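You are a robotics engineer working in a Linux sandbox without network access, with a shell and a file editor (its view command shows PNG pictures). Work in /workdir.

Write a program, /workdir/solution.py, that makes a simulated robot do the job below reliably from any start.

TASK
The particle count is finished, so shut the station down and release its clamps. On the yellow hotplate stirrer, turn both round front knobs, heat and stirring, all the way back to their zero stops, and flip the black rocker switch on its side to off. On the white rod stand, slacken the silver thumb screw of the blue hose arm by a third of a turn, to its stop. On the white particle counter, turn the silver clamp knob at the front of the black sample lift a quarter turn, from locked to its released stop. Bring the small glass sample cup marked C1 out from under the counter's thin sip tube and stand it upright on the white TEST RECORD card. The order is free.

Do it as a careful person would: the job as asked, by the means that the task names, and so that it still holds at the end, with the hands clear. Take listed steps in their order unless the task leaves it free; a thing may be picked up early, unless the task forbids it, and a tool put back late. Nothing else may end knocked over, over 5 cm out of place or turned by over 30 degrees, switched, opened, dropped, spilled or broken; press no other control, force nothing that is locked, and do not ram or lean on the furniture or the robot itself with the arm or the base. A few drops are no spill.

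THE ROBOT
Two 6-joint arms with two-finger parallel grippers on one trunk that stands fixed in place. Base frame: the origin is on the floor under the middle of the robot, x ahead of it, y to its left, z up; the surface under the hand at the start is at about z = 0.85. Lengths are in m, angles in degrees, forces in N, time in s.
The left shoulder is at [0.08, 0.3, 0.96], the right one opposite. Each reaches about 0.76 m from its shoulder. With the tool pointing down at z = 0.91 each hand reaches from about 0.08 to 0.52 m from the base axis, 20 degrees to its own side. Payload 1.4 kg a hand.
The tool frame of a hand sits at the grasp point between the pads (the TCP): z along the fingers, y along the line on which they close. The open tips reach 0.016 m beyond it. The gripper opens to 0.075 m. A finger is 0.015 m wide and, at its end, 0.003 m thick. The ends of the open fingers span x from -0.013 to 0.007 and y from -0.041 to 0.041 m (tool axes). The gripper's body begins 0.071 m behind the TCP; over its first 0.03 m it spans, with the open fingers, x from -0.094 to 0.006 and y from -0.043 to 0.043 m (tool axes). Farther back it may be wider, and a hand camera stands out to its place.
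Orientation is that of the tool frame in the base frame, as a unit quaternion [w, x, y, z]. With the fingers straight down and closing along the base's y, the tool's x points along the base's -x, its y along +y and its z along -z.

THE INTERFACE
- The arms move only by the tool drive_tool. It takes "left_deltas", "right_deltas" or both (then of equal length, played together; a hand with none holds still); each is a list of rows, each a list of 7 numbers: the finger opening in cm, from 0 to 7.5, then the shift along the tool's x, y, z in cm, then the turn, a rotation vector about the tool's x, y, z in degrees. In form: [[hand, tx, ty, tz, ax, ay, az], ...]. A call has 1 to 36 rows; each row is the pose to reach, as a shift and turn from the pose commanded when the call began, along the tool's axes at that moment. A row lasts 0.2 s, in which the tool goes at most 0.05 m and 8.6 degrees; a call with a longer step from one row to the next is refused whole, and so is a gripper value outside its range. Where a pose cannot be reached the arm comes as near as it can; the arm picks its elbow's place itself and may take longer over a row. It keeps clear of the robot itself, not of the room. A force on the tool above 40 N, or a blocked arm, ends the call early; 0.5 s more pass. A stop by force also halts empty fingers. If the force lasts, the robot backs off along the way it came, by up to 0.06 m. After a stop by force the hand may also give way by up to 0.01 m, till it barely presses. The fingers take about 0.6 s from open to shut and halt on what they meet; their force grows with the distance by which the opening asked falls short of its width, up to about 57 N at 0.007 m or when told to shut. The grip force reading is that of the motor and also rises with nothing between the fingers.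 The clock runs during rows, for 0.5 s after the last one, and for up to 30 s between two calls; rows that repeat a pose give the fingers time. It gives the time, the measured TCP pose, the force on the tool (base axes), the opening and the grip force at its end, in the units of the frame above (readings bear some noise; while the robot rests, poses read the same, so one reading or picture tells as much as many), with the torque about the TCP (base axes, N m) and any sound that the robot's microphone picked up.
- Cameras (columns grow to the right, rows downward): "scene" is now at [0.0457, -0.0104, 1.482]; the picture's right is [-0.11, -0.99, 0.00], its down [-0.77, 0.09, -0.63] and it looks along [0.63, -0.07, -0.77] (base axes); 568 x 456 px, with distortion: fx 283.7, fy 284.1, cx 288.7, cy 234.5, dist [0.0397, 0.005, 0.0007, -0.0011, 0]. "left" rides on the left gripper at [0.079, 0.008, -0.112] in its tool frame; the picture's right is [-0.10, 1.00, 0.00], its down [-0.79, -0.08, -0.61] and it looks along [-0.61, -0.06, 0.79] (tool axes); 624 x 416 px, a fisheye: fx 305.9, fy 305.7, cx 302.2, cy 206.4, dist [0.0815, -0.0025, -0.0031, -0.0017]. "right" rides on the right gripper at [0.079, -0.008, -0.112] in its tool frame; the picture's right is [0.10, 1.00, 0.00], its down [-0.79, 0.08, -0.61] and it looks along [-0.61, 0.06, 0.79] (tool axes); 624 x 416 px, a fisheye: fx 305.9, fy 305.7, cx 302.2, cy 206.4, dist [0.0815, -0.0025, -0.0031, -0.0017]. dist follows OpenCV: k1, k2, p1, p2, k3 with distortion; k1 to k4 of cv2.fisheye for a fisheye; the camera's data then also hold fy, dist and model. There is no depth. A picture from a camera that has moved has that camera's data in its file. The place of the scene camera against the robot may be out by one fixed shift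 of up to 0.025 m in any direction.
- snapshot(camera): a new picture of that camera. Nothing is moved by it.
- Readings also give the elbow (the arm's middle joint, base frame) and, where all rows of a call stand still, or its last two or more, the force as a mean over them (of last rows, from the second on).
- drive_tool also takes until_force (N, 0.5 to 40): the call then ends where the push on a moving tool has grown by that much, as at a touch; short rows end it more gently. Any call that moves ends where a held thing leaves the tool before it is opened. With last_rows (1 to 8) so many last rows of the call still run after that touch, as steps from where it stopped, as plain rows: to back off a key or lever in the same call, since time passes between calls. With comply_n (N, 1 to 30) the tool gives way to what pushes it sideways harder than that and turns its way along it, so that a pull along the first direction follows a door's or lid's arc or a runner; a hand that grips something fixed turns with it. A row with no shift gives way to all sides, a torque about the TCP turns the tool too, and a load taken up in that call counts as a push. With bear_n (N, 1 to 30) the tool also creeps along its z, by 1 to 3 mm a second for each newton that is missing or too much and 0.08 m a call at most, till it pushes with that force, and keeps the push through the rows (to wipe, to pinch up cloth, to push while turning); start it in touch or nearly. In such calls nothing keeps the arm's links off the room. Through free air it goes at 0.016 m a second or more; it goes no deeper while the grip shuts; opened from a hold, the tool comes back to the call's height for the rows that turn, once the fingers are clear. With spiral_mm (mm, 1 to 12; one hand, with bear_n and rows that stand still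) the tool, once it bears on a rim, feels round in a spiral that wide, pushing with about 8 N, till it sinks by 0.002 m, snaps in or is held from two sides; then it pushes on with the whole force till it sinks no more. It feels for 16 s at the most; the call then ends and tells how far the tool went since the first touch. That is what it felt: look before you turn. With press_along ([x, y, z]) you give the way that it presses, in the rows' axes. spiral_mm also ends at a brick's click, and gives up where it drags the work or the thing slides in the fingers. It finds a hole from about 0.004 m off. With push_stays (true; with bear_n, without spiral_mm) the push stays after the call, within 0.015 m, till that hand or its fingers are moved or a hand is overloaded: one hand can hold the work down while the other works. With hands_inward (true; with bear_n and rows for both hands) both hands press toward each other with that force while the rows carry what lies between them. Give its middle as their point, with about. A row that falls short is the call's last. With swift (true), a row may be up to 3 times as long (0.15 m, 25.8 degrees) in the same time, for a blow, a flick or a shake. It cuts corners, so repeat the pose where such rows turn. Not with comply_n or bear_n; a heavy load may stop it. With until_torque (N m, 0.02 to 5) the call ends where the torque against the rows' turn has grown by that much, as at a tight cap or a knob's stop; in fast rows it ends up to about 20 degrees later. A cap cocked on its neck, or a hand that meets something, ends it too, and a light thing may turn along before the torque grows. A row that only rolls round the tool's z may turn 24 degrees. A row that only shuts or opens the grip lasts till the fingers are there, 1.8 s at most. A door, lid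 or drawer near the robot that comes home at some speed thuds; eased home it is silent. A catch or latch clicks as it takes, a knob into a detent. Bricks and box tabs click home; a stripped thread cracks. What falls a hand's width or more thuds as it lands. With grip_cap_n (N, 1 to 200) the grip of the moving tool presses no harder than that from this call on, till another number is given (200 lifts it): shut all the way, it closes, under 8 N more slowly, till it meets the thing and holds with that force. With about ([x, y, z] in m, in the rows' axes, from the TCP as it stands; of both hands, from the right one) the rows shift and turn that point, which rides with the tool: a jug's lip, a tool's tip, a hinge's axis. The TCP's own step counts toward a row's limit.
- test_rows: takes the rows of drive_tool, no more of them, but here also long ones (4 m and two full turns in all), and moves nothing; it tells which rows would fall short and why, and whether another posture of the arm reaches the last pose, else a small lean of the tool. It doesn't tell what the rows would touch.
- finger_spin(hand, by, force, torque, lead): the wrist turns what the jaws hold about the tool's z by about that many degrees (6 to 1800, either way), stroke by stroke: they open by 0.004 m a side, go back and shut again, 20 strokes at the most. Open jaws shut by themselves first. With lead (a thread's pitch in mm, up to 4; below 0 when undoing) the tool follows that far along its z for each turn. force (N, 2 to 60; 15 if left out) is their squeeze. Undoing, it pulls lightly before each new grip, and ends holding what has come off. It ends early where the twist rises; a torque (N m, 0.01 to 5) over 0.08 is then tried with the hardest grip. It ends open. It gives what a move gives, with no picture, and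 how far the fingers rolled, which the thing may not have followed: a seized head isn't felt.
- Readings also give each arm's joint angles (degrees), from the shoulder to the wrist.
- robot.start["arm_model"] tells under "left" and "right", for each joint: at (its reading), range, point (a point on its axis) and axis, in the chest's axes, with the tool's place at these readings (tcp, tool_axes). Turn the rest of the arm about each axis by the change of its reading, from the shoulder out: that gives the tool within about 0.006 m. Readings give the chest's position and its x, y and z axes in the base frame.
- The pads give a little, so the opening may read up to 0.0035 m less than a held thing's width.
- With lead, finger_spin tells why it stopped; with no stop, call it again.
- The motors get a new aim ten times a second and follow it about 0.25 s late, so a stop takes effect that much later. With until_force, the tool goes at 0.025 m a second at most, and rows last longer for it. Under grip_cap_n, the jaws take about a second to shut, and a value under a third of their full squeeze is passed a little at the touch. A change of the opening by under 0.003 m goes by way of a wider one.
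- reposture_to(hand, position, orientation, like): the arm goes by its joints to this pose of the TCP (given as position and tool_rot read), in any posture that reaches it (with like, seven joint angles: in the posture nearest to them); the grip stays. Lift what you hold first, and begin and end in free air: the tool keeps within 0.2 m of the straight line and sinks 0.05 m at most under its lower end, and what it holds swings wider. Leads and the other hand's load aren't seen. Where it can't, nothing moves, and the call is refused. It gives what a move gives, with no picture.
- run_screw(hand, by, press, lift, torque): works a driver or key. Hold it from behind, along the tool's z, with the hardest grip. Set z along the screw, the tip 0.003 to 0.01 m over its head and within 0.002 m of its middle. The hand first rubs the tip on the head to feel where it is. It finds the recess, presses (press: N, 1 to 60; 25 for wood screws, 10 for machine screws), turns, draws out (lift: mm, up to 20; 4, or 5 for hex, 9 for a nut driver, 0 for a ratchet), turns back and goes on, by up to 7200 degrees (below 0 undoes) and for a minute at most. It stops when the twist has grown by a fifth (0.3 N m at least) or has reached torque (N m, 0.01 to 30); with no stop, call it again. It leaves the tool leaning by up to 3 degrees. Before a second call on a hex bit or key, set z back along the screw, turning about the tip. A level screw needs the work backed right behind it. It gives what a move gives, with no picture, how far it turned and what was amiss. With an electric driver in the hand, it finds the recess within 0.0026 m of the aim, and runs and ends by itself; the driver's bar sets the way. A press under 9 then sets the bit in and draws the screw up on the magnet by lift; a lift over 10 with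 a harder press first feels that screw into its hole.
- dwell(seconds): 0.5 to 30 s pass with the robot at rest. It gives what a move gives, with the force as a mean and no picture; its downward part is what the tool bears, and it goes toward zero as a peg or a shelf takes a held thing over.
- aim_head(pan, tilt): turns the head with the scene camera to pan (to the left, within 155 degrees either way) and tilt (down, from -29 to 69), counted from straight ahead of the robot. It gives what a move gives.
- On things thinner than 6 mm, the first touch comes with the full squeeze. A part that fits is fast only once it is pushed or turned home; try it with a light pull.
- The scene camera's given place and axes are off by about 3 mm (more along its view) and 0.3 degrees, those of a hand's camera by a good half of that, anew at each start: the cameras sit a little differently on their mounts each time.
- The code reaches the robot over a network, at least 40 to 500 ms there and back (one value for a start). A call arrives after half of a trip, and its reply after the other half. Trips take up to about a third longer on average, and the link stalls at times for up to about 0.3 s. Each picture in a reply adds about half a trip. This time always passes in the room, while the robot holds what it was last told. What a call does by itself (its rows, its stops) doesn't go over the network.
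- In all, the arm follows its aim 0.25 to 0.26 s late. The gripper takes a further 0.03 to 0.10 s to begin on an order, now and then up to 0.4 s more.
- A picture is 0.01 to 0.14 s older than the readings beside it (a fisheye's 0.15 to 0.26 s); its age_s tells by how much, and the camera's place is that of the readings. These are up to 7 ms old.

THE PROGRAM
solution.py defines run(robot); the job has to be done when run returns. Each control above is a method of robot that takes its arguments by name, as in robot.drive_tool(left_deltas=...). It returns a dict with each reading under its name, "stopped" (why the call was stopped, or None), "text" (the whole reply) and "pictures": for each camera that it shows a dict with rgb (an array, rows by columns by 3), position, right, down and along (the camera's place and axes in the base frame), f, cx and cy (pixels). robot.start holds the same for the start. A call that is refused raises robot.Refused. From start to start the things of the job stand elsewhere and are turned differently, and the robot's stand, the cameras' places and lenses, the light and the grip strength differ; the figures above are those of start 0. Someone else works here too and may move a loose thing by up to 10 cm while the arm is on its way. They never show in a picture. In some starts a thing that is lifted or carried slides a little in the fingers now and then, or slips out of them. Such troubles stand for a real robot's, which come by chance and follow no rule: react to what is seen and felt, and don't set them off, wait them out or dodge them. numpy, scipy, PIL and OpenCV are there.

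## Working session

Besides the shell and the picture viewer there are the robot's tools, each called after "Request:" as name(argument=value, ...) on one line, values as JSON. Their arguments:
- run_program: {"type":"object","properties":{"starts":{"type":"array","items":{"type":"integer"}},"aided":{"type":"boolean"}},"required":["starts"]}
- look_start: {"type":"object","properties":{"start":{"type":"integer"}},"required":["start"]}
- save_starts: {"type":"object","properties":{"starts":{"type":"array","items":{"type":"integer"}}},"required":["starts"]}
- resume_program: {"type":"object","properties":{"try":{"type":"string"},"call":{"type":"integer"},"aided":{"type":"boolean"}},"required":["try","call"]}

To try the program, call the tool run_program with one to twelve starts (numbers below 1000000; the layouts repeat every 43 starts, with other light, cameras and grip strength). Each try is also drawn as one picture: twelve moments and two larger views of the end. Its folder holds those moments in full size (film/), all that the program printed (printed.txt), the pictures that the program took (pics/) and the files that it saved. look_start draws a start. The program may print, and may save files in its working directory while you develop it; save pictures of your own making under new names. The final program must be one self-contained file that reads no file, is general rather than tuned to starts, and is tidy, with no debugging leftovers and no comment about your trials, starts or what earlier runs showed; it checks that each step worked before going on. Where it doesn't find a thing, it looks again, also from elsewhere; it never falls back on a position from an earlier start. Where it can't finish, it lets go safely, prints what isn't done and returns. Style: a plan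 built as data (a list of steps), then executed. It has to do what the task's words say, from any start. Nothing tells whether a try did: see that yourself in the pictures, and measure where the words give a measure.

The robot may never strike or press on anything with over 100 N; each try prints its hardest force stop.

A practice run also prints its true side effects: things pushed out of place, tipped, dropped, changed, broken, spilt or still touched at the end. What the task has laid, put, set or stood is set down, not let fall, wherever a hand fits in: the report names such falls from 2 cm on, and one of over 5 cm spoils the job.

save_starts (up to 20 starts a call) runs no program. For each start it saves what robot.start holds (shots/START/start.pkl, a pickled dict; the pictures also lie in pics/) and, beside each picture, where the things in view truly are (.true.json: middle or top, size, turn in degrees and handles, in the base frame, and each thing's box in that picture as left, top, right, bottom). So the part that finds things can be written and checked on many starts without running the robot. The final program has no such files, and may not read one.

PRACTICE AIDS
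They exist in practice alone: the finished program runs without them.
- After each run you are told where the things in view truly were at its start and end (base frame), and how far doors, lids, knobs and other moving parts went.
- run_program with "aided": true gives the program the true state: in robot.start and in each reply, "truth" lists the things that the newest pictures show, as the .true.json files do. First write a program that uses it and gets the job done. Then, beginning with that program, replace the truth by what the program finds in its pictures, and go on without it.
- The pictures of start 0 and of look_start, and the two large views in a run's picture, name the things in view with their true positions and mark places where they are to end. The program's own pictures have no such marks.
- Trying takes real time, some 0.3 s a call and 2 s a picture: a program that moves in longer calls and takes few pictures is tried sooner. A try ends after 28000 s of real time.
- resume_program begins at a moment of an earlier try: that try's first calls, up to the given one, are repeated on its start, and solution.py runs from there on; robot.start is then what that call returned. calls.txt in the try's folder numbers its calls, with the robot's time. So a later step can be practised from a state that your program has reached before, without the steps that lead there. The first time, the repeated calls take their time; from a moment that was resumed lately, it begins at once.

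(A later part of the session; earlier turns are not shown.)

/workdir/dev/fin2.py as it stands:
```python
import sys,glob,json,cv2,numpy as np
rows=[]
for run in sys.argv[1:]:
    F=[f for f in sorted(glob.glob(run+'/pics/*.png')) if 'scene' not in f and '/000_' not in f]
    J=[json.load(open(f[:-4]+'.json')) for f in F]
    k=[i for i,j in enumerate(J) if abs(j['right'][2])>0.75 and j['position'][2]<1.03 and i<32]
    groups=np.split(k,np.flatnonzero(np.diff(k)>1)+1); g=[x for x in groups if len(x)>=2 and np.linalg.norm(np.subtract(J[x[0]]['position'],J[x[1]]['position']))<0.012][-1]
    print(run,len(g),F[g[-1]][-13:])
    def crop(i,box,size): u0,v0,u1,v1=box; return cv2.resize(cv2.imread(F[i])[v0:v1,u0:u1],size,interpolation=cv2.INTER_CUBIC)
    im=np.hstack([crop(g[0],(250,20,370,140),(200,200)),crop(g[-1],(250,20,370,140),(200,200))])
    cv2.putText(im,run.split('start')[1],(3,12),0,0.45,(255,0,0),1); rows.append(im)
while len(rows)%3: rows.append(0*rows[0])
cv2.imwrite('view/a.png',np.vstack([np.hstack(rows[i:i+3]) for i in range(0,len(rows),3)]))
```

View /workdir/view/a.png

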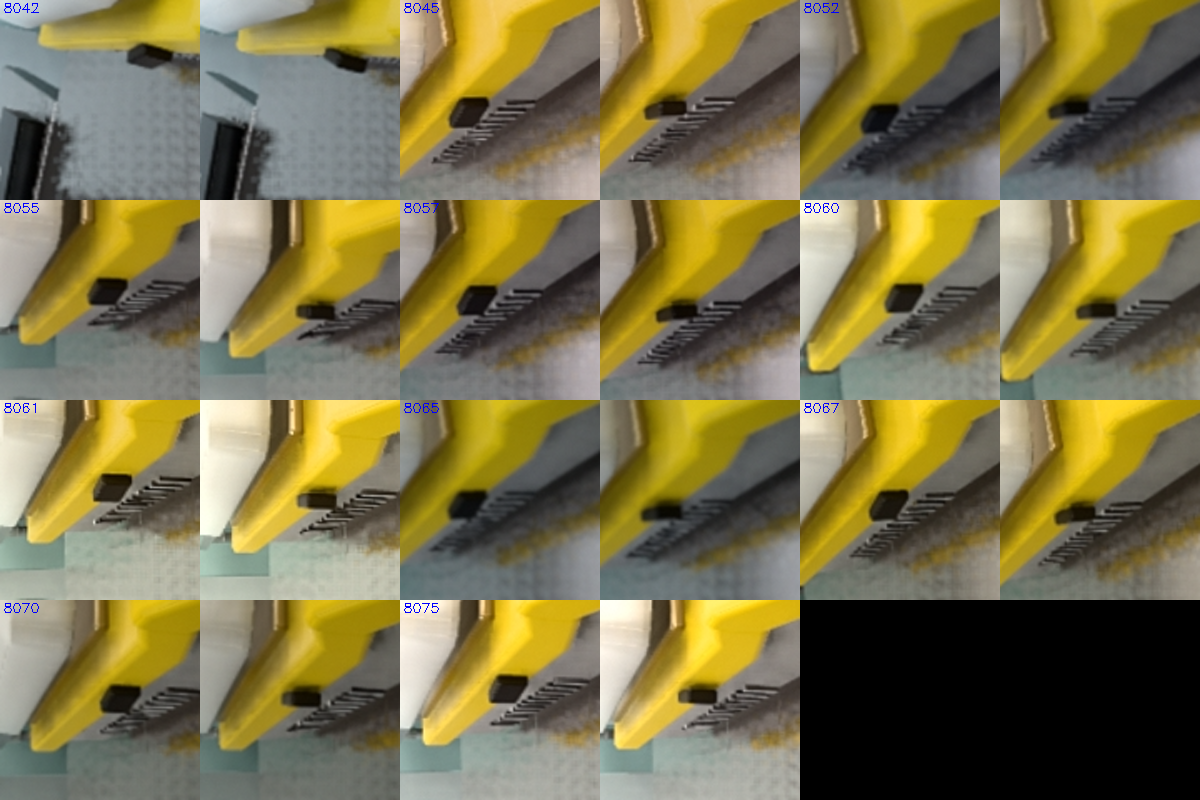

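Request:
run_program(starts=[8053,8054,8056,8058,8059,8062,8063,8064,8066,8068,8069])

```text
start 8053: the program ran to its end; ended at 384 s after 246 calls; force stops 0; side effects: none; picture: runs/054_start8053/film.png
truly, at the start (base frame, m): heat knob middle [0.648, 0.241, 0.901], turned to 120.0 degrees (shut 0.0, open 270.0); stirring knob middle [0.651, 0.157, 0.901], turned to 135.0 degrees (shut 0.0, open 270.0); arm thumb screw middle [0.755, 0.042, 1.152], turned to 0.0 degrees (shut 0.0, open 120.0); lift clamp knob middle [0.643, -0.344, 0.902], turned to 0.0 degrees (shut 0.0, open 90.0); sample cup middle [0.664, -0.228, 0.892], turned -123.0 degrees; test record card middle [0.581, -0.131, 0.851], turned 15.0 degrees; sample lift middle [0.684, -0.302, 0.884], slid to -0.0 (shut 0.0, open 0.035); control key middle [0.613, -0.492, 0.873], slid to -0.0 (shut 0.0, open 0.003); function key middle [0.616, -0.513, 0.873], slid to -0.0 (shut 0.0, open 0.003); shift key middle [0.633, -0.499, 0.874], slid to -0.0 (shut 0.0, open 0.003); caps lock key middle [0.651, -0.491, 0.876], slid to -0.0 (shut 0.0, open 0.003); system key middle [0.618, -0.532, 0.873], slid to -0.0 (shut 0.0, open 0.003); tab key middle [0.67, -0.487, 0.878], slid to -0.0 (shut 0.0, open 0.003); letter z key middle [0.637, -0.529, 0.874], slid to -0.0 (shut 0.0, open 0.003); alt key middle [0.621, -0.55, 0.873], slid to -0.0 (shut 0.0, open 0.003); letter a key middle [0.654, -0.517, 0.876], slid to -0.0 (shut 0.0, open 0.003)
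truly, at the end (base frame, m): heat knob middle [0.648, 0.241, 0.901], turned to 0.0 degrees (shut 0.0, open 270.0); stirring knob middle [0.651, 0.157, 0.901], turned to 0.1 degrees (shut 0.0, open 270.0); stirrer power switch middle [0.776, 0.311, 0.902], turned to -13.0 degrees (shut -13.0, open 13.0); arm thumb screw middle [0.756, 0.042, 1.084], turned to 120.0 degrees (shut 0.0, open 120.0); lift clamp knob middle [0.643, -0.344, 0.902], turned to 90.0 degrees (shut 0.0, open 90.0); sample cup middle [0.581, -0.13, 0.87], turned -123.0 degrees; test record card middle [0.583, -0.13, 0.851], turned 15.0 degrees; control key middle [0.613, -0.492, 0.873], slid to -0.0 (shut 0.0, open 0.003); function key middle [0.616, -0.513, 0.873], slid to -0.0 (shut 0.0, open 0.003); system key middle [0.618, -0.532, 0.873], slid to -0.0 (shut 0.0, open 0.003); shift key middle [0.633, -0.499, 0.874], slid to -0.0 (shut 0.0, open 0.003); alt key middle [0.621, -0.55, 0.873], slid to -0.0 (shut 0.0, open 0.003)
truly, parts that move: heat knob turns from 0 (shut) to 270 (open) degrees: 120 at the start, -0 to 120 on the way, 0 at the end; stirring knob turns from 0 (shut) to 270 (open) degrees: 135 at the start, -0 to 135 on the way, 0.1 at the end; arm thumb screw turns from 0 (shut) to 120 (open) degrees: 0 at the start, 0 to 120 on the way, 120 at the end; lift clamp knob turns from 0 (shut) to 90 (open) degrees: 0 at the start, 0 to 90 on the way, 90 at the end; sample lift slides from 0 (shut) to 35 (open) mm: -0 at the start, -0 to -0 on the way, -0 at the end; control key slides from 0 (shut) to 3 (open) mm: -0 at the start, -0 to -0 on the way, -0 at the end; function key slides from 0 (shut) to 3 (open) mm: -0 at the start, -0 to -0 on the way, -0 at the end; shift key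 slides from 0 (shut) to 3 (open) mm: -0 at the start, -0 to -0 on the way, -0 at the end

start 8054: the program ran to its end; ended at 381 s after 214 calls; force stops 0; side effects: none; picture: runs/054_start8054/film.png
truly, at the start (base frame, m): heat knob middle [0.598, 0.241, 0.901], turned to 120.0 degrees (shut 0.0, open 270.0); stirring knob middle [0.601, 0.157, 0.901], turned to 135.0 degrees (shut 0.0, open 270.0); arm thumb screw middle [0.705, 0.042, 1.152], turned to 0.0 degrees (shut 0.0, open 120.0); lift clamp knob middle [0.593, -0.344, 0.902], turned to 0.0 degrees (shut 0.0, open 90.0); sample cup middle [0.619, -0.246, 0.892], turned 101.0 degrees; test record card middle [0.5, -0.132, 0.851], turned -62.0 degrees; sample lift middle [0.634, -0.302, 0.884], slid to -0.0 (shut 0.0, open 0.035); control key middle [0.563, -0.492, 0.873], slid to -0.0 (shut 0.0, open 0.003); function key middle [0.566, -0.513, 0.873], slid to -0.0 (shut 0.0, open 0.003); shift key middle [0.583, -0.499, 0.874], slid to -0.0 (shut 0.0, open 0.003); caps lock key middle [0.601, -0.491, 0.876], slid to -0.0 (shut 0.0, open 0.003); system key middle [0.568, -0.532, 0.873], slid to -0.0 (shut 0.0, open 0.003); tab key middle [0.62, -0.487, 0.878], slid to -0.0 (shut 0.0, open 0.003); letter z key middle [0.587, -0.529, 0.874], slid to -0.0 (shut 0.0, open 0.003); letter a key middle [0.604, -0.517, 0.876], slid to -0.0 (shut 0.0, open 0.003); grave key middle [0.638, -0.48, 0.88], slid to -0.0 (shut 0.0, open 0.003)
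truly, at the end (base frame, m): heat knob middle [0.598, 0.241, 0.901], turned to 0.1 degrees (shut 0.0, open 270.0); stirring knob middle [0.601, 0.157, 0.901], turned to 0.0 degrees (shut 0.0, open 270.0); stirrer power switch middle [0.726, 0.311, 0.902], turned to -13.0 degrees (shut -13.0, open 13.0); arm thumb screw middle [0.705, 0.042, 1.084], turned to 120.0 degrees (shut 0.0, open 120.0); lift clamp knob middle [0.593, -0.344, 0.902], turned to 90.0 degrees (shut 0.0, open 90.0); sample cup middle [0.497, -0.131, 0.87], turned 101.0 degrees; test record card middle [0.501, -0.131, 0.851], turned -62.0 degrees; control key middle [0.563, -0.492, 0.873], slid to -0.0 (shut 0.0, open 0.003); function key middle [0.566, -0.513, 0.873], slid to -0.0 (shut 0.0, open 0.003); system key middle [0.568, -0.532, 0.873], slid to -0.0 (shut 0.0, open 0.003); shift key middle [0.583, -0.499, 0.874], slid to -0.0 (shut 0.0, open 0.003); alt key middle [0.571, -0.55, 0.873], slid to -0.0 (shut 0.0, open 0.003); letter z key middle [0.587, -0.529, 0.874], slid to -0.0 (shut 0.0, open 0.003); caps lock key middle [0.601, -0.491, 0.876], slid to -0.0 (shut 0.0, open 0.003); letter x key middle [0.589, -0.548, 0.874], slid to -0.0 (shut 0.0, open 0.003); letter a key middle [0.604, -0.517, 0.876], slid to -0.0 (shut 0.0, open 0.003)
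truly, parts that move: heat knob turns from 0 (shut) to 270 (open) degrees: 120 at the start, -0 to 120 on the way, 0.1 at the end; stirring knob turns from 0 (shut) to 270 (open) degrees: 135 at the start, -0 to 135 on the way, 0 at the end; arm thumb screw turns from 0 (shut) to 120 (open) degrees: 0 at the start, 0 to 120 on the way, 120 at the end; lift clamp knob turns from 0 (shut) to 90 (open) degrees: 0 at the start, 0 to 90 on the way, 90 at the end; sample lift slides from 0 (shut) to 35 (open) mm: -0 at the start, -0 to -0 on the way, -0 at the end; control key slides from 0 (shut) to 3 (open) mm: -0 at the start, -0 to -0 on the way, -0 at the end; function key slides from 0 (shut) to 3 (open) mm: -0 at the start, -0 to -0 on the way, -0 at the end; shift key slides from 0 (shut) to 3 (open) mm: -0 at the start, -0 to -0 on the way, -0 at the end

start 8056: the program ran to its end; ended at 415 s after 246 calls; force stops 0; side effects: none; picture: runs/054_start8056/film.png
truly, at the start (base frame, m): heat knob middle [0.548, 0.141, 0.901], turned to 120.0 degrees (shut 0.0, open 270.0); stirring knob middle [0.551, 0.057, 0.901], turned to 135.0 degrees (shut 0.0, open 270.0); arm thumb screw middle [0.655, -0.058, 1.152], turned to 0.0 degrees (shut 0.0, open 120.0); lift clamp knob middle [0.543, -0.444, 0.902], turned to 0.0 degrees (shut 0.0, open 90.0); sample cup middle [0.59, -0.352, 0.892], turned -159.0 degrees; test record card middle [0.452, -0.226, 0.851], turned -41.0 degrees; sample lift middle [0.584, -0.402, 0.884], slid to -0.0 (shut 0.0, open 0.035); control key middle [0.513, -0.592, 0.873], slid to -0.0 (shut 0.0, open 0.003); shift key middle [0.533, -0.599, 0.874], slid to -0.0 (shut 0.0, open 0.003); caps lock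 key middle [0.551, -0.591, 0.876], slid to -0.0 (shut 0.0, open 0.003); tab key middle [0.57, -0.587, 0.878], slid to -0.0 (shut 0.0, open 0.003); function key middle [0.516, -0.613, 0.873], slid to -0.0 (shut 0.0, open 0.003); grave key middle [0.588, -0.58, 0.88], slid to -0.0 (shut 0.0, open 0.003); escape key middle [0.605, -0.577, 0.882], slid to -0.0 (shut 0.0, open 0.003); system key middle [0.518, -0.632, 0.873], slid to -0.0 (shut 0.0, open 0.003); letter a key middle [0.554, -0.617, 0.876], slid to -0.0 (shut 0.0, open 0.003)
truly, at the end (base frame, m): heat knob middle [0.548, 0.141, 0.901], turned to 0.1 degrees (shut 0.0, open 270.0); stirring knob middle [0.551, 0.057, 0.901], turned to 0.0 degrees (shut 0.0, open 270.0); arm thumb screw middle [0.655, -0.058, 1.084], turned to 119.9 degrees (shut 0.0, open 120.0); lift clamp knob middle [0.543, -0.444, 0.902], turned to 90.0 degrees (shut 0.0, open 90.0); sample cup middle [0.449, -0.225, 0.87], turned -160.0 degrees; test record card middle [0.453, -0.226, 0.851], turned -41.0 degrees; sample lift middle [0.584, -0.402, 0.884], slid to -0.0 (shut 0.0, open 0.035); control key middle [0.513, -0.592, 0.873], slid to -0.0 (shut 0.0, open 0.003); function key middle [0.516, -0.613, 0.873], slid to -0.0 (shut 0.0, open 0.003); shift key middle [0.533, -0.599, 0.874], slid to -0.0 (shut 0.0, open 0.003); caps lock key middle [0.551, -0.591, 0.876], slid to -0.0 (shut 0.0, open 0.003); system key middle [0.518, -0.632, 0.873], slid to -0.0 (shut 0.0, open 0.003); tab key middle [0.57, -0.587, 0.878], slid to -0.0 (shut 0.0, open 0.003); letter z key middle [0.537, -0.629, 0.874], slid to -0.0 (shut 0.0, open 0.003); alt key middle [0.521, -0.65, 0.873], slid to -0.0 (shut 0.0, open 0.003); grave key middle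 [0.588, -0.58, 0.88], slid to -0.0 (shut 0.0, open 0.003)
truly, parts that move: heat knob turns from 0 (shut) to 270 (open) degrees: 120 at the start, -0 to 120 on the way, 0.1 at the end; stirring knob turns from 0 (shut) to 270 (open) degrees: 135 at the start, -0 to 135 on the way, 0 at the end; arm thumb screw turns from 0 (shut) to 120 (open) degrees: 0 at the start, 0 to 120 on the way, 119.9 at the end; lift clamp knob turns from 0 (shut) to 90 (open) degrees: 0 at the start, 0 to 90 on the way, 90 at the end; sample lift slides from 0 (shut) to 35 (open) mm: -0 at the start, -0 to -0 on the way, -0 at the end; control key slides from 0 (shut) to 3 (open) mm: -0 at the start, -0 to -0 on the way, -0 at the end; shift key slides from 0 (shut) to 3 (open) mm: -0 at the start, -0 to -0 on the way, -0 at the end; caps lock key slides from 0 (shut) to 3 (open) mm: -0 at the start, -0 to -0 on the way, -0 at the end

start 8058: the program ran to its end; ended at 425 s after 228 calls; force stops 0; side effects: none; picture: runs/054_start8058/film.png
truly, at the start (base frame, m): heat knob middle [0.548, 0.141, 0.901], turned to 120.0 degrees (shut 0.0, open 270.0); stirring knob middle [0.551, 0.057, 0.901], turned to 135.0 degrees (shut 0.0, open 270.0); arm thumb screw middle [0.655, -0.058, 1.152], turned to 0.0 degrees (shut 0.0, open 120.0); lift clamp knob middle [0.543, -0.444, 0.902], turned to 0.0 degrees (shut 0.0, open 90.0); sample cup middle [0.589, -0.341, 0.892], turned -48.0 degrees; test record card middle [0.409, -0.07, 0.851], turned 45.0 degrees; sample lift middle [0.584, -0.402, 0.884], slid to -0.0 (shut 0.0, open 0.035); control key middle [0.513, -0.592, 0.873], slid to -0.0 (shut 0.0, open 0.003); shift key middle [0.533, -0.599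, 0.874], slid to -0.0 (shut 0.0, open 0.003); caps lock key middle [0.551, -0.591, 0.876], slid to -0.0 (shut 0.0, open 0.003); function key middle [0.516, -0.613, 0.873], slid to -0.0 (shut 0.0, open 0.003); tab key middle [0.57, -0.587, 0.878], slid to -0.0 (shut 0.0, open 0.003); grave key middle [0.588, -0.58, 0.88], slid to -0.0 (shut 0.0, open 0.003); escape key middle [0.605, -0.577, 0.882], slid to -0.0 (shut 0.0, open 0.003); system key middle [0.518, -0.632, 0.873], slid to -0.0 (shut 0.0, open 0.003); letter a key middle [0.554, -0.617, 0.876], slid to -0.0 (shut 0.0, open 0.003)
truly, at the end (base frame, m): heat knob middle [0.548, 0.141, 0.901], turned to 0.0 degrees (shut 0.0, open 270.0); stirring knob middle [0.551, 0.057, 0.901], turned to 0.0 degrees (shut 0.0, open 270.0); arm thumb screw middle [0.655, -0.058, 1.084], turned to 120.0 degrees (shut 0.0, open 120.0); lift clamp knob middle [0.543, -0.444, 0.902], turned to 90.0 degrees (shut 0.0, open 90.0); sample cup middle [0.404, -0.07, 0.87], turned -48.0 degrees; test record card middle [0.409, -0.07, 0.851], turned 45.0 degrees; sample lift middle [0.584, -0.402, 0.884], slid to -0.0 (shut 0.0, open 0.035); control key middle [0.513, -0.592, 0.873], slid to -0.0 (shut 0.0, open 0.003); function key middle [0.516, -0.613, 0.873], slid to -0.0 (shut 0.0, open 0.003); shift key middle [0.533, -0.599, 0.874], slid to -0.0 (shut 0.0, open 0.003); caps lock key middle [0.551, -0.591, 0.876], slid to -0.0 (shut 0.0, open 0.003); system key middle [0.518, -0.632, 0.873], slid to -0.0 (shut 0.0, open 0.003); letter z key middle [0.537, -0.629, 0.874], slid to -0.0 (shut 0.0, open 0.003); tab key middle [0.57, -0.587, 0.878], slid to -0.0 (shut 0.0, open 0.003); alt key middle [0.521, -0.65, 0.873],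 slid to -0.0 (shut 0.0, open 0.003); letter a key middle [0.554, -0.617, 0.876], slid to -0.0 (shut 0.0, open 0.003)
truly, parts that move: heat knob turns from 0 (shut) to 270 (open) degrees: 120 at the start, -0 to 120 on the way, 0 at the end; stirring knob turns from 0 (shut) to 270 (open) degrees: 135 at the start, -0 to 135 on the way, 0 at the end; arm thumb screw turns from 0 (shut) to 120 (open) degrees: 0 at the start, 0 to 120 on the way, 120 at the end; lift clamp knob turns from 0 (shut) to 90 (open) degrees: 0 at the start, 0 to 90 on the way, 90 at the end; sample lift slides from 0 (shut) to 35 (open) mm: -0 at the start, -0 to -0 on the way, -0 at the end; control key slides from 0 (shut) to 3 (open) mm: -0 at the start, -0 to -0 on the way, -0 at the end; shift key slides from 0 (shut) to 3 (open) mm: -0 at the start, -0 to -0 on the way, -0 at the end; caps lock key slides from 0 (shut) to 3 (open) mm: -0 at the start, -0 to -0 on the way, -0 at the end

start 8059: the program ran to its end; ended at 409 s after 225 calls; force stops 0; side effects: none; picture: runs/054_start8059/film.png
truly, at the start (base frame, m): heat knob middle [0.598, 0.191, 0.901], turned to 120.0 degrees (shut 0.0, open 270.0); stirring knob middle [0.601, 0.107, 0.901], turned to 135.0 degrees (shut 0.0, open 270.0); arm thumb screw middle [0.705, -0.008, 1.152], turned to 0.0 degrees (shut 0.0, open 120.0); lift clamp knob middle [0.593, -0.394, 0.902], turned to 0.0 degrees (shut 0.0, open 90.0); sample cup middle [0.636, -0.272, 0.892], turned -115.0 degrees; test record card middle [0.454, 0.001, 0.851], turned 127.0 degrees; sample lift middle [0.634, -0.352, 0.884], slid to -0.0 (shut 0.0, open 0.035); control key middle [0.563, -0.542, 0.873], slid to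 -0.0 (shut 0.0, open 0.003); shift key middle [0.583, -0.549, 0.874], slid to -0.0 (shut 0.0, open 0.003); function key middle [0.566, -0.563, 0.873], slid to -0.0 (shut 0.0, open 0.003); caps lock key middle [0.601, -0.541, 0.876], slid to -0.0 (shut 0.0, open 0.003); tab key middle [0.62, -0.537, 0.878], slid to -0.0 (shut 0.0, open 0.003); system key middle [0.568, -0.582, 0.873], slid to -0.0 (shut 0.0, open 0.003); grave key middle [0.638, -0.53, 0.88], slid to -0.0 (shut 0.0, open 0.003); letter z key middle [0.587, -0.579, 0.874], slid to -0.0 (shut 0.0, open 0.003); letter a key middle [0.604, -0.567, 0.876], slid to -0.0 (shut 0.0, open 0.003)
truly, at the end (base frame, m): heat knob middle [0.598, 0.191, 0.901], turned to 0.0 degrees (shut 0.0, open 270.0); stirring knob middle [0.601, 0.107, 0.901], turned to 0.0 degrees (shut 0.0, open 270.0); arm thumb screw middle [0.705, -0.008, 1.084], turned to 120.0 degrees (shut 0.0, open 120.0); lift clamp knob middle [0.593, -0.394, 0.902], turned to 90.0 degrees (shut 0.0, open 90.0); sample cup middle [0.454, 0.002, 0.87], turned -99.0 degrees; test record card middle [0.454, 0.001, 0.851], turned 127.0 degrees; control key middle [0.563, -0.542, 0.873], slid to -0.0 (shut 0.0, open 0.003); function key middle [0.566, -0.563, 0.873], slid to -0.0 (shut 0.0, open 0.003); shift key middle [0.583, -0.549, 0.874], slid to -0.0 (shut 0.0, open 0.003); system key middle [0.568, -0.582, 0.873], slid to -0.0 (shut 0.0, open 0.003); sample lift middle [0.634, -0.352, 0.884], slid to -0.0 (shut 0.0, open 0.035); caps lock key middle [0.601, -0.541, 0.876], slid to -0.0 (shut 0.0, open 0.003); alt key middle [0.571, -0.6, 0.873], slid to -0.0 (shut 0.0, open 0.003); letter z key middle [0.587, -0.579, 0.874], slid to -0.0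 (shut 0.0, open 0.003); letter a key middle [0.604, -0.567, 0.876], slid to -0.0 (shut 0.0, open 0.003); tab key middle [0.62, -0.537, 0.878], slid to -0.0 (shut 0.0, open 0.003)
truly, parts that move: heat knob turns from 0 (shut) to 270 (open) degrees: 120 at the start, -0 to 120 on the way, 0 at the end; stirring knob turns from 0 (shut) to 270 (open) degrees: 135 at the start, -0 to 135 on the way, 0 at the end; arm thumb screw turns from 0 (shut) to 120 (open) degrees: 0 at the start, 0 to 120 on the way, 120 at the end; lift clamp knob turns from 0 (shut) to 90 (open) degrees: 0 at the start, 0 to 90 on the way, 90 at the end; sample lift slides from 0 (shut) to 35 (open) mm: -0 at the start, -0 to -0 on the way, -0 at the end; control key slides from 0 (shut) to 3 (open) mm: -0 at the start, -0 to -0 on the way, -0 at the end; shift key slides from 0 (shut) to 3 (open) mm: -0 at the start, -0 to -0 on the way, -0 at the end; function key slides from 0 (shut) to 3 (open) mm: -0 at the start, -0 to -0 on the way, -0 at the end

start 8062: the program ran to its end; ended at 476 s after 298 calls; force stops 0; side effects: none; picture: runs/054_start8062/film.png
truly, at the start (base frame, m): heat knob middle [0.648, 0.191, 0.901], turned to 120.0 degrees (shut 0.0, open 270.0); stirring knob middle [0.651, 0.107, 0.901], turned to 135.0 degrees (shut 0.0, open 270.0); arm thumb screw middle [0.755, -0.008, 1.152], turned to 0.0 degrees (shut 0.0, open 120.0); lift clamp knob middle [0.643, -0.394, 0.902], turned to 0.0 degrees (shut 0.0, open 90.0); sample cup middle [0.66, -0.334, 0.892], turned 77.0 degrees; test record card middle [0.589, -0.132, 0.851], turned 37.0 degrees; sample lift middle [0.684, -0.352, 0.884], slid to -0.0 (shut 0.0, open 0.035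); control key middle [0.613, -0.542, 0.873], slid to -0.0 (shut 0.0, open 0.003); function key middle [0.616, -0.563, 0.873], slid to -0.0 (shut 0.0, open 0.003); shift key middle [0.633, -0.549, 0.874], slid to -0.0 (shut 0.0, open 0.003); caps lock key middle [0.651, -0.541, 0.876], slid to -0.0 (shut 0.0, open 0.003); system key middle [0.618, -0.582, 0.873], slid to -0.0 (shut 0.0, open 0.003); tab key middle [0.67, -0.537, 0.878], slid to -0.0 (shut 0.0, open 0.003); letter z key middle [0.637, -0.579, 0.874], slid to -0.0 (shut 0.0, open 0.003); grave key middle [0.688, -0.53, 0.88], slid to -0.0 (shut 0.0, open 0.003); letter a key middle [0.654, -0.567, 0.876], slid to -0.0 (shut 0.0, open 0.003)
truly, at the end (base frame, m): heat knob middle [0.648, 0.191, 0.901], turned to 0.1 degrees (shut 0.0, open 270.0); stirring knob middle [0.651, 0.107, 0.901], turned to 0.2 degrees (shut 0.0, open 270.0); stirrer power switch middle [0.776, 0.261, 0.902], turned to -13.0 degrees (shut -13.0, open 13.0); arm thumb screw middle [0.757, -0.006, 1.08], turned to 120.0 degrees (shut 0.0, open 120.0); lift clamp knob middle [0.643, -0.394, 0.902], turned to 90.0 degrees (shut 0.0, open 90.0); sample cup middle [0.59, -0.132, 0.87], turned 76.0 degrees; test record card middle [0.591, -0.131, 0.851], turned 37.0 degrees; control key middle [0.613, -0.542, 0.873], slid to -0.0 (shut 0.0, open 0.003)
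truly, parts that move: heat knob turns from 0 (shut) to 270 (open) degrees: 120 at the start, -0 to 120 on the way, 0.1 at the end; stirring knob turns from 0 (shut) to 270 (open) degrees: 135 at the start, -0 to 135 on the way, 0.2 at the end; arm thumb screw turns from 0 (shut) to 120 (open) degrees: 0 at the start, 0 to 120 on the way, 120 at the end; lift clamp knob turns from 0 (shut) to 90 (open) degrees: 0 at the start, 0 to 90 on the way, 90 at the end; sample lift slides from 0 (shut) to 35 (open) mm: -0 at the start, -0 to 0.4 on the way, -0 at the end; control key slides from 0 (shut) to 3 (open) mm: -0 at the start, -0 to -0 on the way, -0 at the end; function key slides from 0 (shut) to 3 (open) mm: -0 at the start, -0 to -0 on the way, -0 at the end; shift key slides from 0 (shut) to 3 (open) mm: -0 at the start, -0 to -0 on the way, -0 at the end

start 8063: the program ran to its end; ended at 482 s after 288 calls; force stops 0; side effects: none; picture: runs/054_start8063/film.png
truly, at the start (base frame, m): heat knob middle [0.648, 0.141, 0.901], turned to 120.0 degrees (shut 0.0, open 270.0); stirring knob middle [0.651, 0.057, 0.901], turned to 135.0 degrees (shut 0.0, open 270.0); arm thumb screw middle [0.755, -0.058, 1.152], turned to 0.0 degrees (shut 0.0, open 120.0); lift clamp knob middle [0.643, -0.444, 0.902], turned to 0.0 degrees (shut 0.0, open 90.0); sample cup middle [0.668, -0.383, 0.892], turned 65.0 degrees; test record card middle [0.534, -0.269, 0.851], turned -143.0 degrees; sample lift middle [0.684, -0.402, 0.884], slid to -0.0 (shut 0.0, open 0.035); control key middle [0.613, -0.592, 0.873], slid to -0.0 (shut 0.0, open 0.003); shift key middle [0.633, -0.599, 0.874], slid to -0.0 (shut 0.0, open 0.003); function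 key middle [0.616, -0.613, 0.873], slid to -0.0 (shut 0.0, open 0.003); caps lock key middle [0.651, -0.591, 0.876], slid to -0.0 (shut 0.0, open 0.003); tab key middle [0.67, -0.587, 0.878], slid to -0.0 (shut 0.0, open 0.003); system key middle [0.618, -0.632, 0.873], slid to -0.0 (shut 0.0, open 0.003); grave key middle [0.688, -0.58, 0.88], slid to -0.0 (shut 0.0, open 0.003); letter z key middle [0.637, -0.629, 0.874], slid to -0.0 (shut 0.0, open 0.003); letter a key middle [0.654, -0.617, 0.876], slid to -0.0 (shut 0.0, open 0.003)
truly, at the end (base frame, m): heat knob middle [0.648, 0.141, 0.901], turned to 0.1 degrees (shut 0.0, open 270.0); stirring knob middle [0.651, 0.057, 0.901], turned to 0.0 degrees (shut 0.0, open 270.0); arm thumb screw middle [0.757, -0.055, 1.078], turned to 120.0 degrees (shut 0.0, open 120.0); lift clamp knob middle [0.643, -0.444, 0.902], turned to 90.0 degrees (shut 0.0, open 90.0); sample cup middle [0.536, -0.269, 0.87], turned 64.0 degrees; test record card middle [0.536, -0.269, 0.851], turned -143.0 degrees
truly, parts that move: heat knob turns from 0 (shut) to 270 (open) degrees: 120 at the start, -0 to 120 on the way, 0.1 at the end; stirring knob turns from 0 (shut) to 270 (open) degrees: 135 at the start, -0 to 135.2 on the way, 0 at the end; arm thumb screw turns from 0 (shut) to 120 (open) degrees: 0 at the start, 0 to 120 on the way, 120 at the end; lift clamp knob turns from 0 (shut) to 90 (open) degrees: 0 at the start, 0 to 90 on the way, 90 at the end; sample lift slides from 0 (shut) to 35 (open) mm: -0 at the start, -0 to -0 on the way, -0 at the end; control key slides from 0 (shut) to 3 (open) mm: -0 at the start, -0 to -0 on the way, -0 at the end; shift key slides from 0 (shut) to 3 (open) mm: -0 at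 the start, -0 to -0 on the way, -0 at the end; function key slides from 0 (shut) to 3 (open) mm: -0 at the start, -0 to -0 on the way, -0 at the end

start 8064: the program ran to its end; ended at 414 s after 223 calls; force stops 0; side effects: none; picture: runs/054_start8064/film.png
truly, at the start (base frame, m): heat knob middle [0.548, 0.141, 0.901], turned to 120.0 degrees (shut 0.0, open 270.0); stirring knob middle [0.551, 0.057, 0.901], turned to 135.0 degrees (shut 0.0, open 270.0); arm thumb screw middle [0.655, -0.058, 1.152], turned to 0.0 degrees (shut 0.0, open 120.0); lift clamp knob middle [0.543, -0.444, 0.902], turned to 0.0 degrees (shut 0.0, open 90.0); sample cup middle [0.578, -0.333, 0.892], turned 33.0 degrees; test record card middle [0.457, -0.205, 0.851], turned 42.0 degrees; sample lift middle [0.584, -0.402, 0.884], slid to -0.0 (shut 0.0, open 0.035); control key middle [0.513, -0.592, 0.873], slid to -0.0 (shut 0.0, open 0.003); shift key middle [0.533, -0.599, 0.874], slid to -0.0 (shut 0.0, open 0.003); caps lock key middle [0.551, -0.591, 0.876], slid to -0.0 (shut 0.0, open 0.003); function key middle [0.516, -0.613, 0.873], slid to -0.0 (shut 0.0, open 0.003); tab key middle [0.57, -0.587, 0.878], slid to -0.0 (shut 0.0, open 0.003); grave key middle [0.588, -0.58, 0.88], slid to -0.0 (shut 0.0, open 0.003); escape key middle [0.605, -0.577, 0.882], slid to -0.0 (shut 0.0, open 0.003); system key middle [0.518, -0.632, 0.873], slid to -0.0 (shut 0.0, open 0.003); letter a key middle [0.554, -0.617, 0.876], slid to -0.0 (shut 0.0, open 0.003)
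truly, at the end (base frame, m): heat knob middle [0.548, 0.141, 0.901], turned to 0.1 degrees (shut 0.0, open 270.0); stirring knob middle [0.551, 0.057, 0.901], turned to 0.0 degrees (shut 0.0, open 270.0); arm thumb screw middle [0.656, -0.057, 1.082], turned to 120.0 degrees (shut 0.0, open 120.0); lift clamp knob middle [0.543, -0.444, 0.902], turned to 90.0 degrees (shut 0.0, open 90.0); sample cup middle [0.457, -0.202, 0.87], turned 33.0 degrees; test record card middle [0.458, -0.204, 0.851], turned 42.0 degrees; sample lift middle [0.584, -0.402, 0.884], slid to -0.0 (shut 0.0, open 0.035); control key middle [0.513, -0.592, 0.873], slid to -0.0 (shut 0.0, open 0.003); function key middle [0.516, -0.613, 0.873], slid to -0.0 (shut 0.0, open 0.003); shift key middle [0.533, -0.599, 0.874], slid to -0.0 (shut 0.0, open 0.003); caps lock key middle [0.551, -0.591, 0.876], slid to -0.0 (shut 0.0, open 0.003); system key middle [0.518, -0.632, 0.873], slid to -0.0 (shut 0.0, open 0.003); letter z key middle [0.537, -0.629, 0.874], slid to -0.0 (shut 0.0, open 0.003); tab key middle [0.57, -0.587, 0.878], slid to -0.0 (shut 0.0, open 0.003); alt key middle [0.521, -0.65, 0.873], slid to -0.0 (shut 0.0, open 0.003); letter a key middle [0.554, -0.617, 0.876], slid to -0.0 (shut 0.0, open 0.003)
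truly, parts that move: heat knob turns from 0 (shut) to 270 (open) degrees: 120 at the start, -0 to 120.1 on the way, 0.1 at the end; stirring knob turns from 0 (shut) to 270 (open) degrees: 135 at the start, -0 to 135 on the way, 0 at the end; arm thumb screw turns from 0 (shut) to 120 (open) degrees: 0 at the start, 0 to 120 on the way, 120 at the end; lift clamp knob turns from 0 (shut) to 90 (open) degrees: 0 at the start, 0 to 90 on the way, 90 at the end; sample lift slides from 0 (shut) to 35 (open) mm: -0 at the start, -0 to -0 on the way, -0 at the end; control key slides from 0 (shut) to 3 (open) mm: -0 at the start, -0 to -0 on the way, -0 at the end; shift key slides from 0 (shut) to 3 (open) mm: -0 at the start, -0 to -0 on the way, -0 at the end; caps lock key slides from 0 (shut) to 3 (open) mm: -0 at the start, -0 to -0 on the way, -0 at the end

start 8066: the program ran to its end; ended at 406 s after 250 calls; force stops 0; side effects: none; picture: runs/054_start8066/film.png
truly, at the start (base frame, m): heat knob middle [0.648, 0.191, 0.901], turned to 120.0 degrees (shut 0.0, open 270.0); stirring knob middle [0.651, 0.107, 0.901], turned to 135.0 degrees (shut 0.0, open 270.0); arm thumb screw middle [0.755, -0.008, 1.152], turned to 0.0 degrees (shut 0.0, open 120.0); lift clamp knob middle [0.643, -0.394, 0.902], turned to 0.0 degrees (shut 0.0, open 90.0); sample cup middle [0.66, -0.289, 0.892], turned -85.0 degrees; test record card middle [0.519, -0.04, 0.851], turned -76.0 degrees; sample lift middle [0.684, -0.352, 0.884], slid to -0.0 (shut 0.0, open 0.035); control key middle [0.613, -0.542, 0.873], slid to -0.0 (shut 0.0, open 0.003); function key middle [0.616, -0.563, 0.873], slid to -0.0 (shut 0.0, open 0.003); shift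 key middle [0.633, -0.549, 0.874], slid to -0.0 (shut 0.0, open 0.003); caps lock key middle [0.651, -0.541, 0.876], slid to -0.0 (shut 0.0, open 0.003); system key middle [0.618, -0.582, 0.873], slid to -0.0 (shut 0.0, open 0.003); tab key middle [0.67, -0.537, 0.878], slid to -0.0 (shut 0.0, open 0.003); letter z key middle [0.637, -0.579, 0.874], slid to -0.0 (shut 0.0, open 0.003); grave key middle [0.688, -0.53, 0.88], slid to -0.0 (shut 0.0, open 0.003); letter a key middle [0.654, -0.567, 0.876], slid to -0.0 (shut 0.0, open 0.003)
truly, at the end (base frame, m): heat knob middle [0.648, 0.191, 0.901], turned to 0.0 degrees (shut 0.0, open 270.0); stirring knob middle [0.651, 0.107, 0.901], turned to 0.0 degrees (shut 0.0, open 270.0); arm thumb screw middle [0.755, -0.006, 1.082], turned to 120.0 degrees (shut 0.0, open 120.0); lift clamp knob middle [0.643, -0.394, 0.902], turned to 90.0 degrees (shut 0.0, open 90.0); sample cup middle [0.522, -0.037, 0.87], turned -85.0 degrees; test record card middle [0.521, -0.038, 0.851], turned -77.0 degrees; control key middle [0.613, -0.542, 0.873], slid to -0.0 (shut 0.0, open 0.003); function key middle [0.616, -0.563, 0.873], slid to -0.0 (shut 0.0, open 0.003)
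truly, parts that move: heat knob turns from 0 (shut) to 270 (open) degrees: 120 at the start, -0 to 120 on the way, 0 at the end; stirring knob turns from 0 (shut) to 270 (open) degrees: 135 at the start, -0 to 135 on the way, 0 at the end; arm thumb screw turns from 0 (shut) to 120 (open) degrees: 0 at the start, 0 to 120 on the way, 120 at the end; lift clamp knob turns from 0 (shut) to 90 (open) degrees: 0 at the start, 0 to 90 on the way, 90 at the end; sample lift slides from 0 (shut) to 35 (open) mm: -0 at the start, -0 to 0.6 on the way, -0 at the end; control key slides from 0 (shut) to 3 (open) mm: -0 at the start, -0 to -0 on the way, -0 at the end; function key slides from 0 (shut) to 3 (open) mm: -0 at the start, -0 to -0 on the way, -0 at the end; shift key slides from 0 (shut) to 3 (open) mm: -0 at the start, -0 to -0 on the way, -0 at the end

start 8068: the program ran to its end; ended at 366 s after 227 calls; force stops 0; side effects: none; picture: runs/054_start8068/film.png
truly, at the start (base frame, m): heat knob middle [0.598, 0.091, 0.901], turned to 120.0 degrees (shut 0.0, open 270.0); stirring knob middle [0.601, 0.007, 0.901], turned to 135.0 degrees (shut 0.0, open 270.0); stirrer power switch middle [0.725, 0.161, 0.902], turned to 13.0 degrees (shut -13.0, open 13.0); arm thumb screw middle [0.705, -0.108, 1.152], turned to 0.0 degrees (shut 0.0, open 120.0); lift clamp knob middle [0.593, -0.494, 0.902], turned to 0.0 degrees (shut 0.0, open 90.0); sample cup middle [0.619, -0.371, 0.892], turned 133.0 degrees; test record card middle [0.49, -0.183, 0.851], turned 32.0 degrees; sample lift middle [0.634, -0.452, 0.884], slid to -0.0 (shut 0.0, open 0.035); control key middle [0.563, -0.642, 0.873], slid to -0.0 (shut 0.0, open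 0.003); shift key middle [0.583, -0.649, 0.874], slid to -0.0 (shut 0.0, open 0.003); caps lock key middle [0.601, -0.641, 0.876], slid to -0.0 (shut 0.0, open 0.003); function key middle [0.566, -0.663, 0.873], slid to -0.0 (shut 0.0, open 0.003); tab key middle [0.62, -0.637, 0.878], slid to -0.0 (shut 0.0, open 0.003); grave key middle [0.638, -0.63, 0.88], slid to -0.0 (shut 0.0, open 0.003); escape key middle [0.655, -0.627, 0.882], slid to -0.0 (shut 0.0, open 0.003); system key middle [0.568, -0.682, 0.873], slid to -0.0 (shut 0.0, open 0.003)
truly, at the end (base frame, m): heat knob middle [0.598, 0.091, 0.901], turned to 0.1 degrees (shut 0.0, open 270.0); stirring knob middle [0.601, 0.007, 0.901], turned to 0.2 degrees (shut 0.0, open 270.0); arm thumb screw middle [0.706, -0.108, 1.083], turned to 119.9 degrees (shut 0.0, open 120.0); lift clamp knob middle [0.593, -0.494, 0.902], turned to 90.0 degrees (shut 0.0, open 90.0); sample cup middle [0.492, -0.181, 0.87], turned 133.0 degrees; test record card middle [0.492, -0.182, 0.851], turned 32.0 degrees; sample lift middle [0.634, -0.452, 0.884], slid to -0.0 (shut 0.0, open 0.035); control key middle [0.563, -0.642, 0.873], slid to -0.0 (shut 0.0, open 0.003)
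truly, parts that move: heat knob turns from 0 (shut) to 270 (open) degrees: 120 at the start, -0 to 120 on the way, 0.1 at the end; stirring knob turns from 0 (shut) to 270 (open) degrees: 135 at the start, -0 to 135 on the way, 0.2 at the end; stirrer power switch turns from -13 (shut) to 13 (open) degrees: 13 at the start, -13 to 13 on the way, -13 at the end; arm thumb screw turns from 0 (shut) to 120 (open) degrees: 0 at the start, 0 to 120 on the way, 119.9 at the end; lift clamp knob turns from 0 (shut) to 90 (open) degrees: 0 at the start, 0 to 90 on the way, 90 at the end; sample lift slides from 0 (shut) to 35 (open) mm: -0 at the start, -0 to -0 on the way, -0 at the end; control key slides from 0 (shut) to 3 (open) mm: -0 at the start, -0 to -0 on the way, -0 at the end; shift key slides from 0 (shut) to 3 (open) mm: -0 at the start, -0 to -0 on the way, -0 at the end

start 8069: the program ran to its end; ended at 400 s after 259 calls; force stops 0; side effects: none; picture: runs/054_start8069/film.png
truly, at the start (base frame, m): heat knob middle [0.648, 0.241, 0.901], turned to 120.0 degrees (shut 0.0, open 270.0); stirring knob middle [0.651, 0.157, 0.901], turned to 135.0 degrees (shut 0.0, open 270.0); arm thumb screw middle [0.755, 0.042, 1.152], turned to 0.0 degrees (shut 0.0, open 120.0); lift clamp knob middle [0.643, -0.344, 0.902], turned to 0.0 degrees (shut 0.0, open 90.0); sample cup middle [0.666, -0.23, 0.892], turned -146.0 degrees; test record card middle [0.5, -0.1, 0.851], turned -91.0 degrees; sample lift middle [0.684, -0.302, 0.884], slid to -0.0 (shut 0.0, open 0.035); control key middle [0.613, -0.492, 0.873], slid to -0.0 (shut 0.0, open 0.003); function key middle [0.616, -0.513, 0.873], slid to -0.0 (shut 0.0, open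 0.003); shift key middle [0.633, -0.499, 0.874], slid to -0.0 (shut 0.0, open 0.003); caps lock key middle [0.651, -0.491, 0.876], slid to -0.0 (shut 0.0, open 0.003); system key middle [0.618, -0.532, 0.873], slid to -0.0 (shut 0.0, open 0.003); tab key middle [0.67, -0.487, 0.878], slid to -0.0 (shut 0.0, open 0.003); letter z key middle [0.637, -0.529, 0.874], slid to -0.0 (shut 0.0, open 0.003); alt key middle [0.621, -0.55, 0.873], slid to -0.0 (shut 0.0, open 0.003); letter a key middle [0.654, -0.517, 0.876], slid to -0.0 (shut 0.0, open 0.003)
truly, at the end (base frame, m): heat knob middle [0.648, 0.241, 0.901], turned to 0.0 degrees (shut 0.0, open 270.0); stirring knob middle [0.651, 0.157, 0.901], turned to 0.1 degrees (shut 0.0, open 270.0); stirrer power switch middle [0.776, 0.311, 0.902], turned to -13.0 degrees (shut -13.0, open 13.0); arm thumb screw middle [0.757, 0.041, 1.085], turned to 120.0 degrees (shut 0.0, open 120.0); lift clamp knob middle [0.643, -0.344, 0.902], turned to 90.0 degrees (shut 0.0, open 90.0); sample cup middle [0.498, -0.099, 0.87], turned -146.0 degrees; test record card middle [0.502, -0.099, 0.851], turned -91.0 degrees; control key middle [0.613, -0.492, 0.873], slid to -0.0 (shut 0.0, open 0.003); function key middle [0.616, -0.513, 0.873], slid to -0.0 (shut 0.0, open 0.003); system key middle [0.618, -0.532, 0.873], slid to -0.0 (shut 0.0, open 0.003); shift key middle [0.633, -0.499, 0.874], slid to -0.0 (shut 0.0, open 0.003); alt key middle [0.621, -0.55, 0.873], slid to -0.0 (shut 0.0, open 0.003)
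truly, parts that move: heat knob turns from 0 (shut) to 270 (open) degrees: 120 at the start, -0 to 120 on the way, 0 at the end; stirring knob turns from 0 (shut) to 270 (open) degrees: 135 at the start, -0 to 135 on the way, 0.1 at the end; arm thumb screw turns from 0 (shut) to 120 (open) degrees: 0 at the start, 0 to 120 on the way, 120 at the end; lift clamp knob turns from 0 (shut) to 90 (open) degrees: 0 at the start, 0 to 90 on the way, 90 at the end; sample lift slides from 0 (shut) to 35 (open) mm: -0 at the start, -0 to 2.5 on the way, -0 at the end; control key slides from 0 (shut) to 3 (open) mm: -0 at the start, -0 to -0 on the way, -0 at the end; function key slides from 0 (shut) to 3 (open) mm: -0 at the start, -0 to -0 on the way, -0 at the end; shift key slides from 0 (shut) to 3 (open) mm: -0 at the start, -0 to -0 on the way, -0 at the end
```

```bash
cd /workdir && for d in runs/054_*; do echo -n "$(wc -c < $d/printed.txt) "; done; echo; cat runs/054_*/printed.txt | sort | uniq -c | head; python dev/fin2.py runs/054_* | wc -l
```

```text
0 0 0 0 0 0 0 0 0 0 0 
11
```

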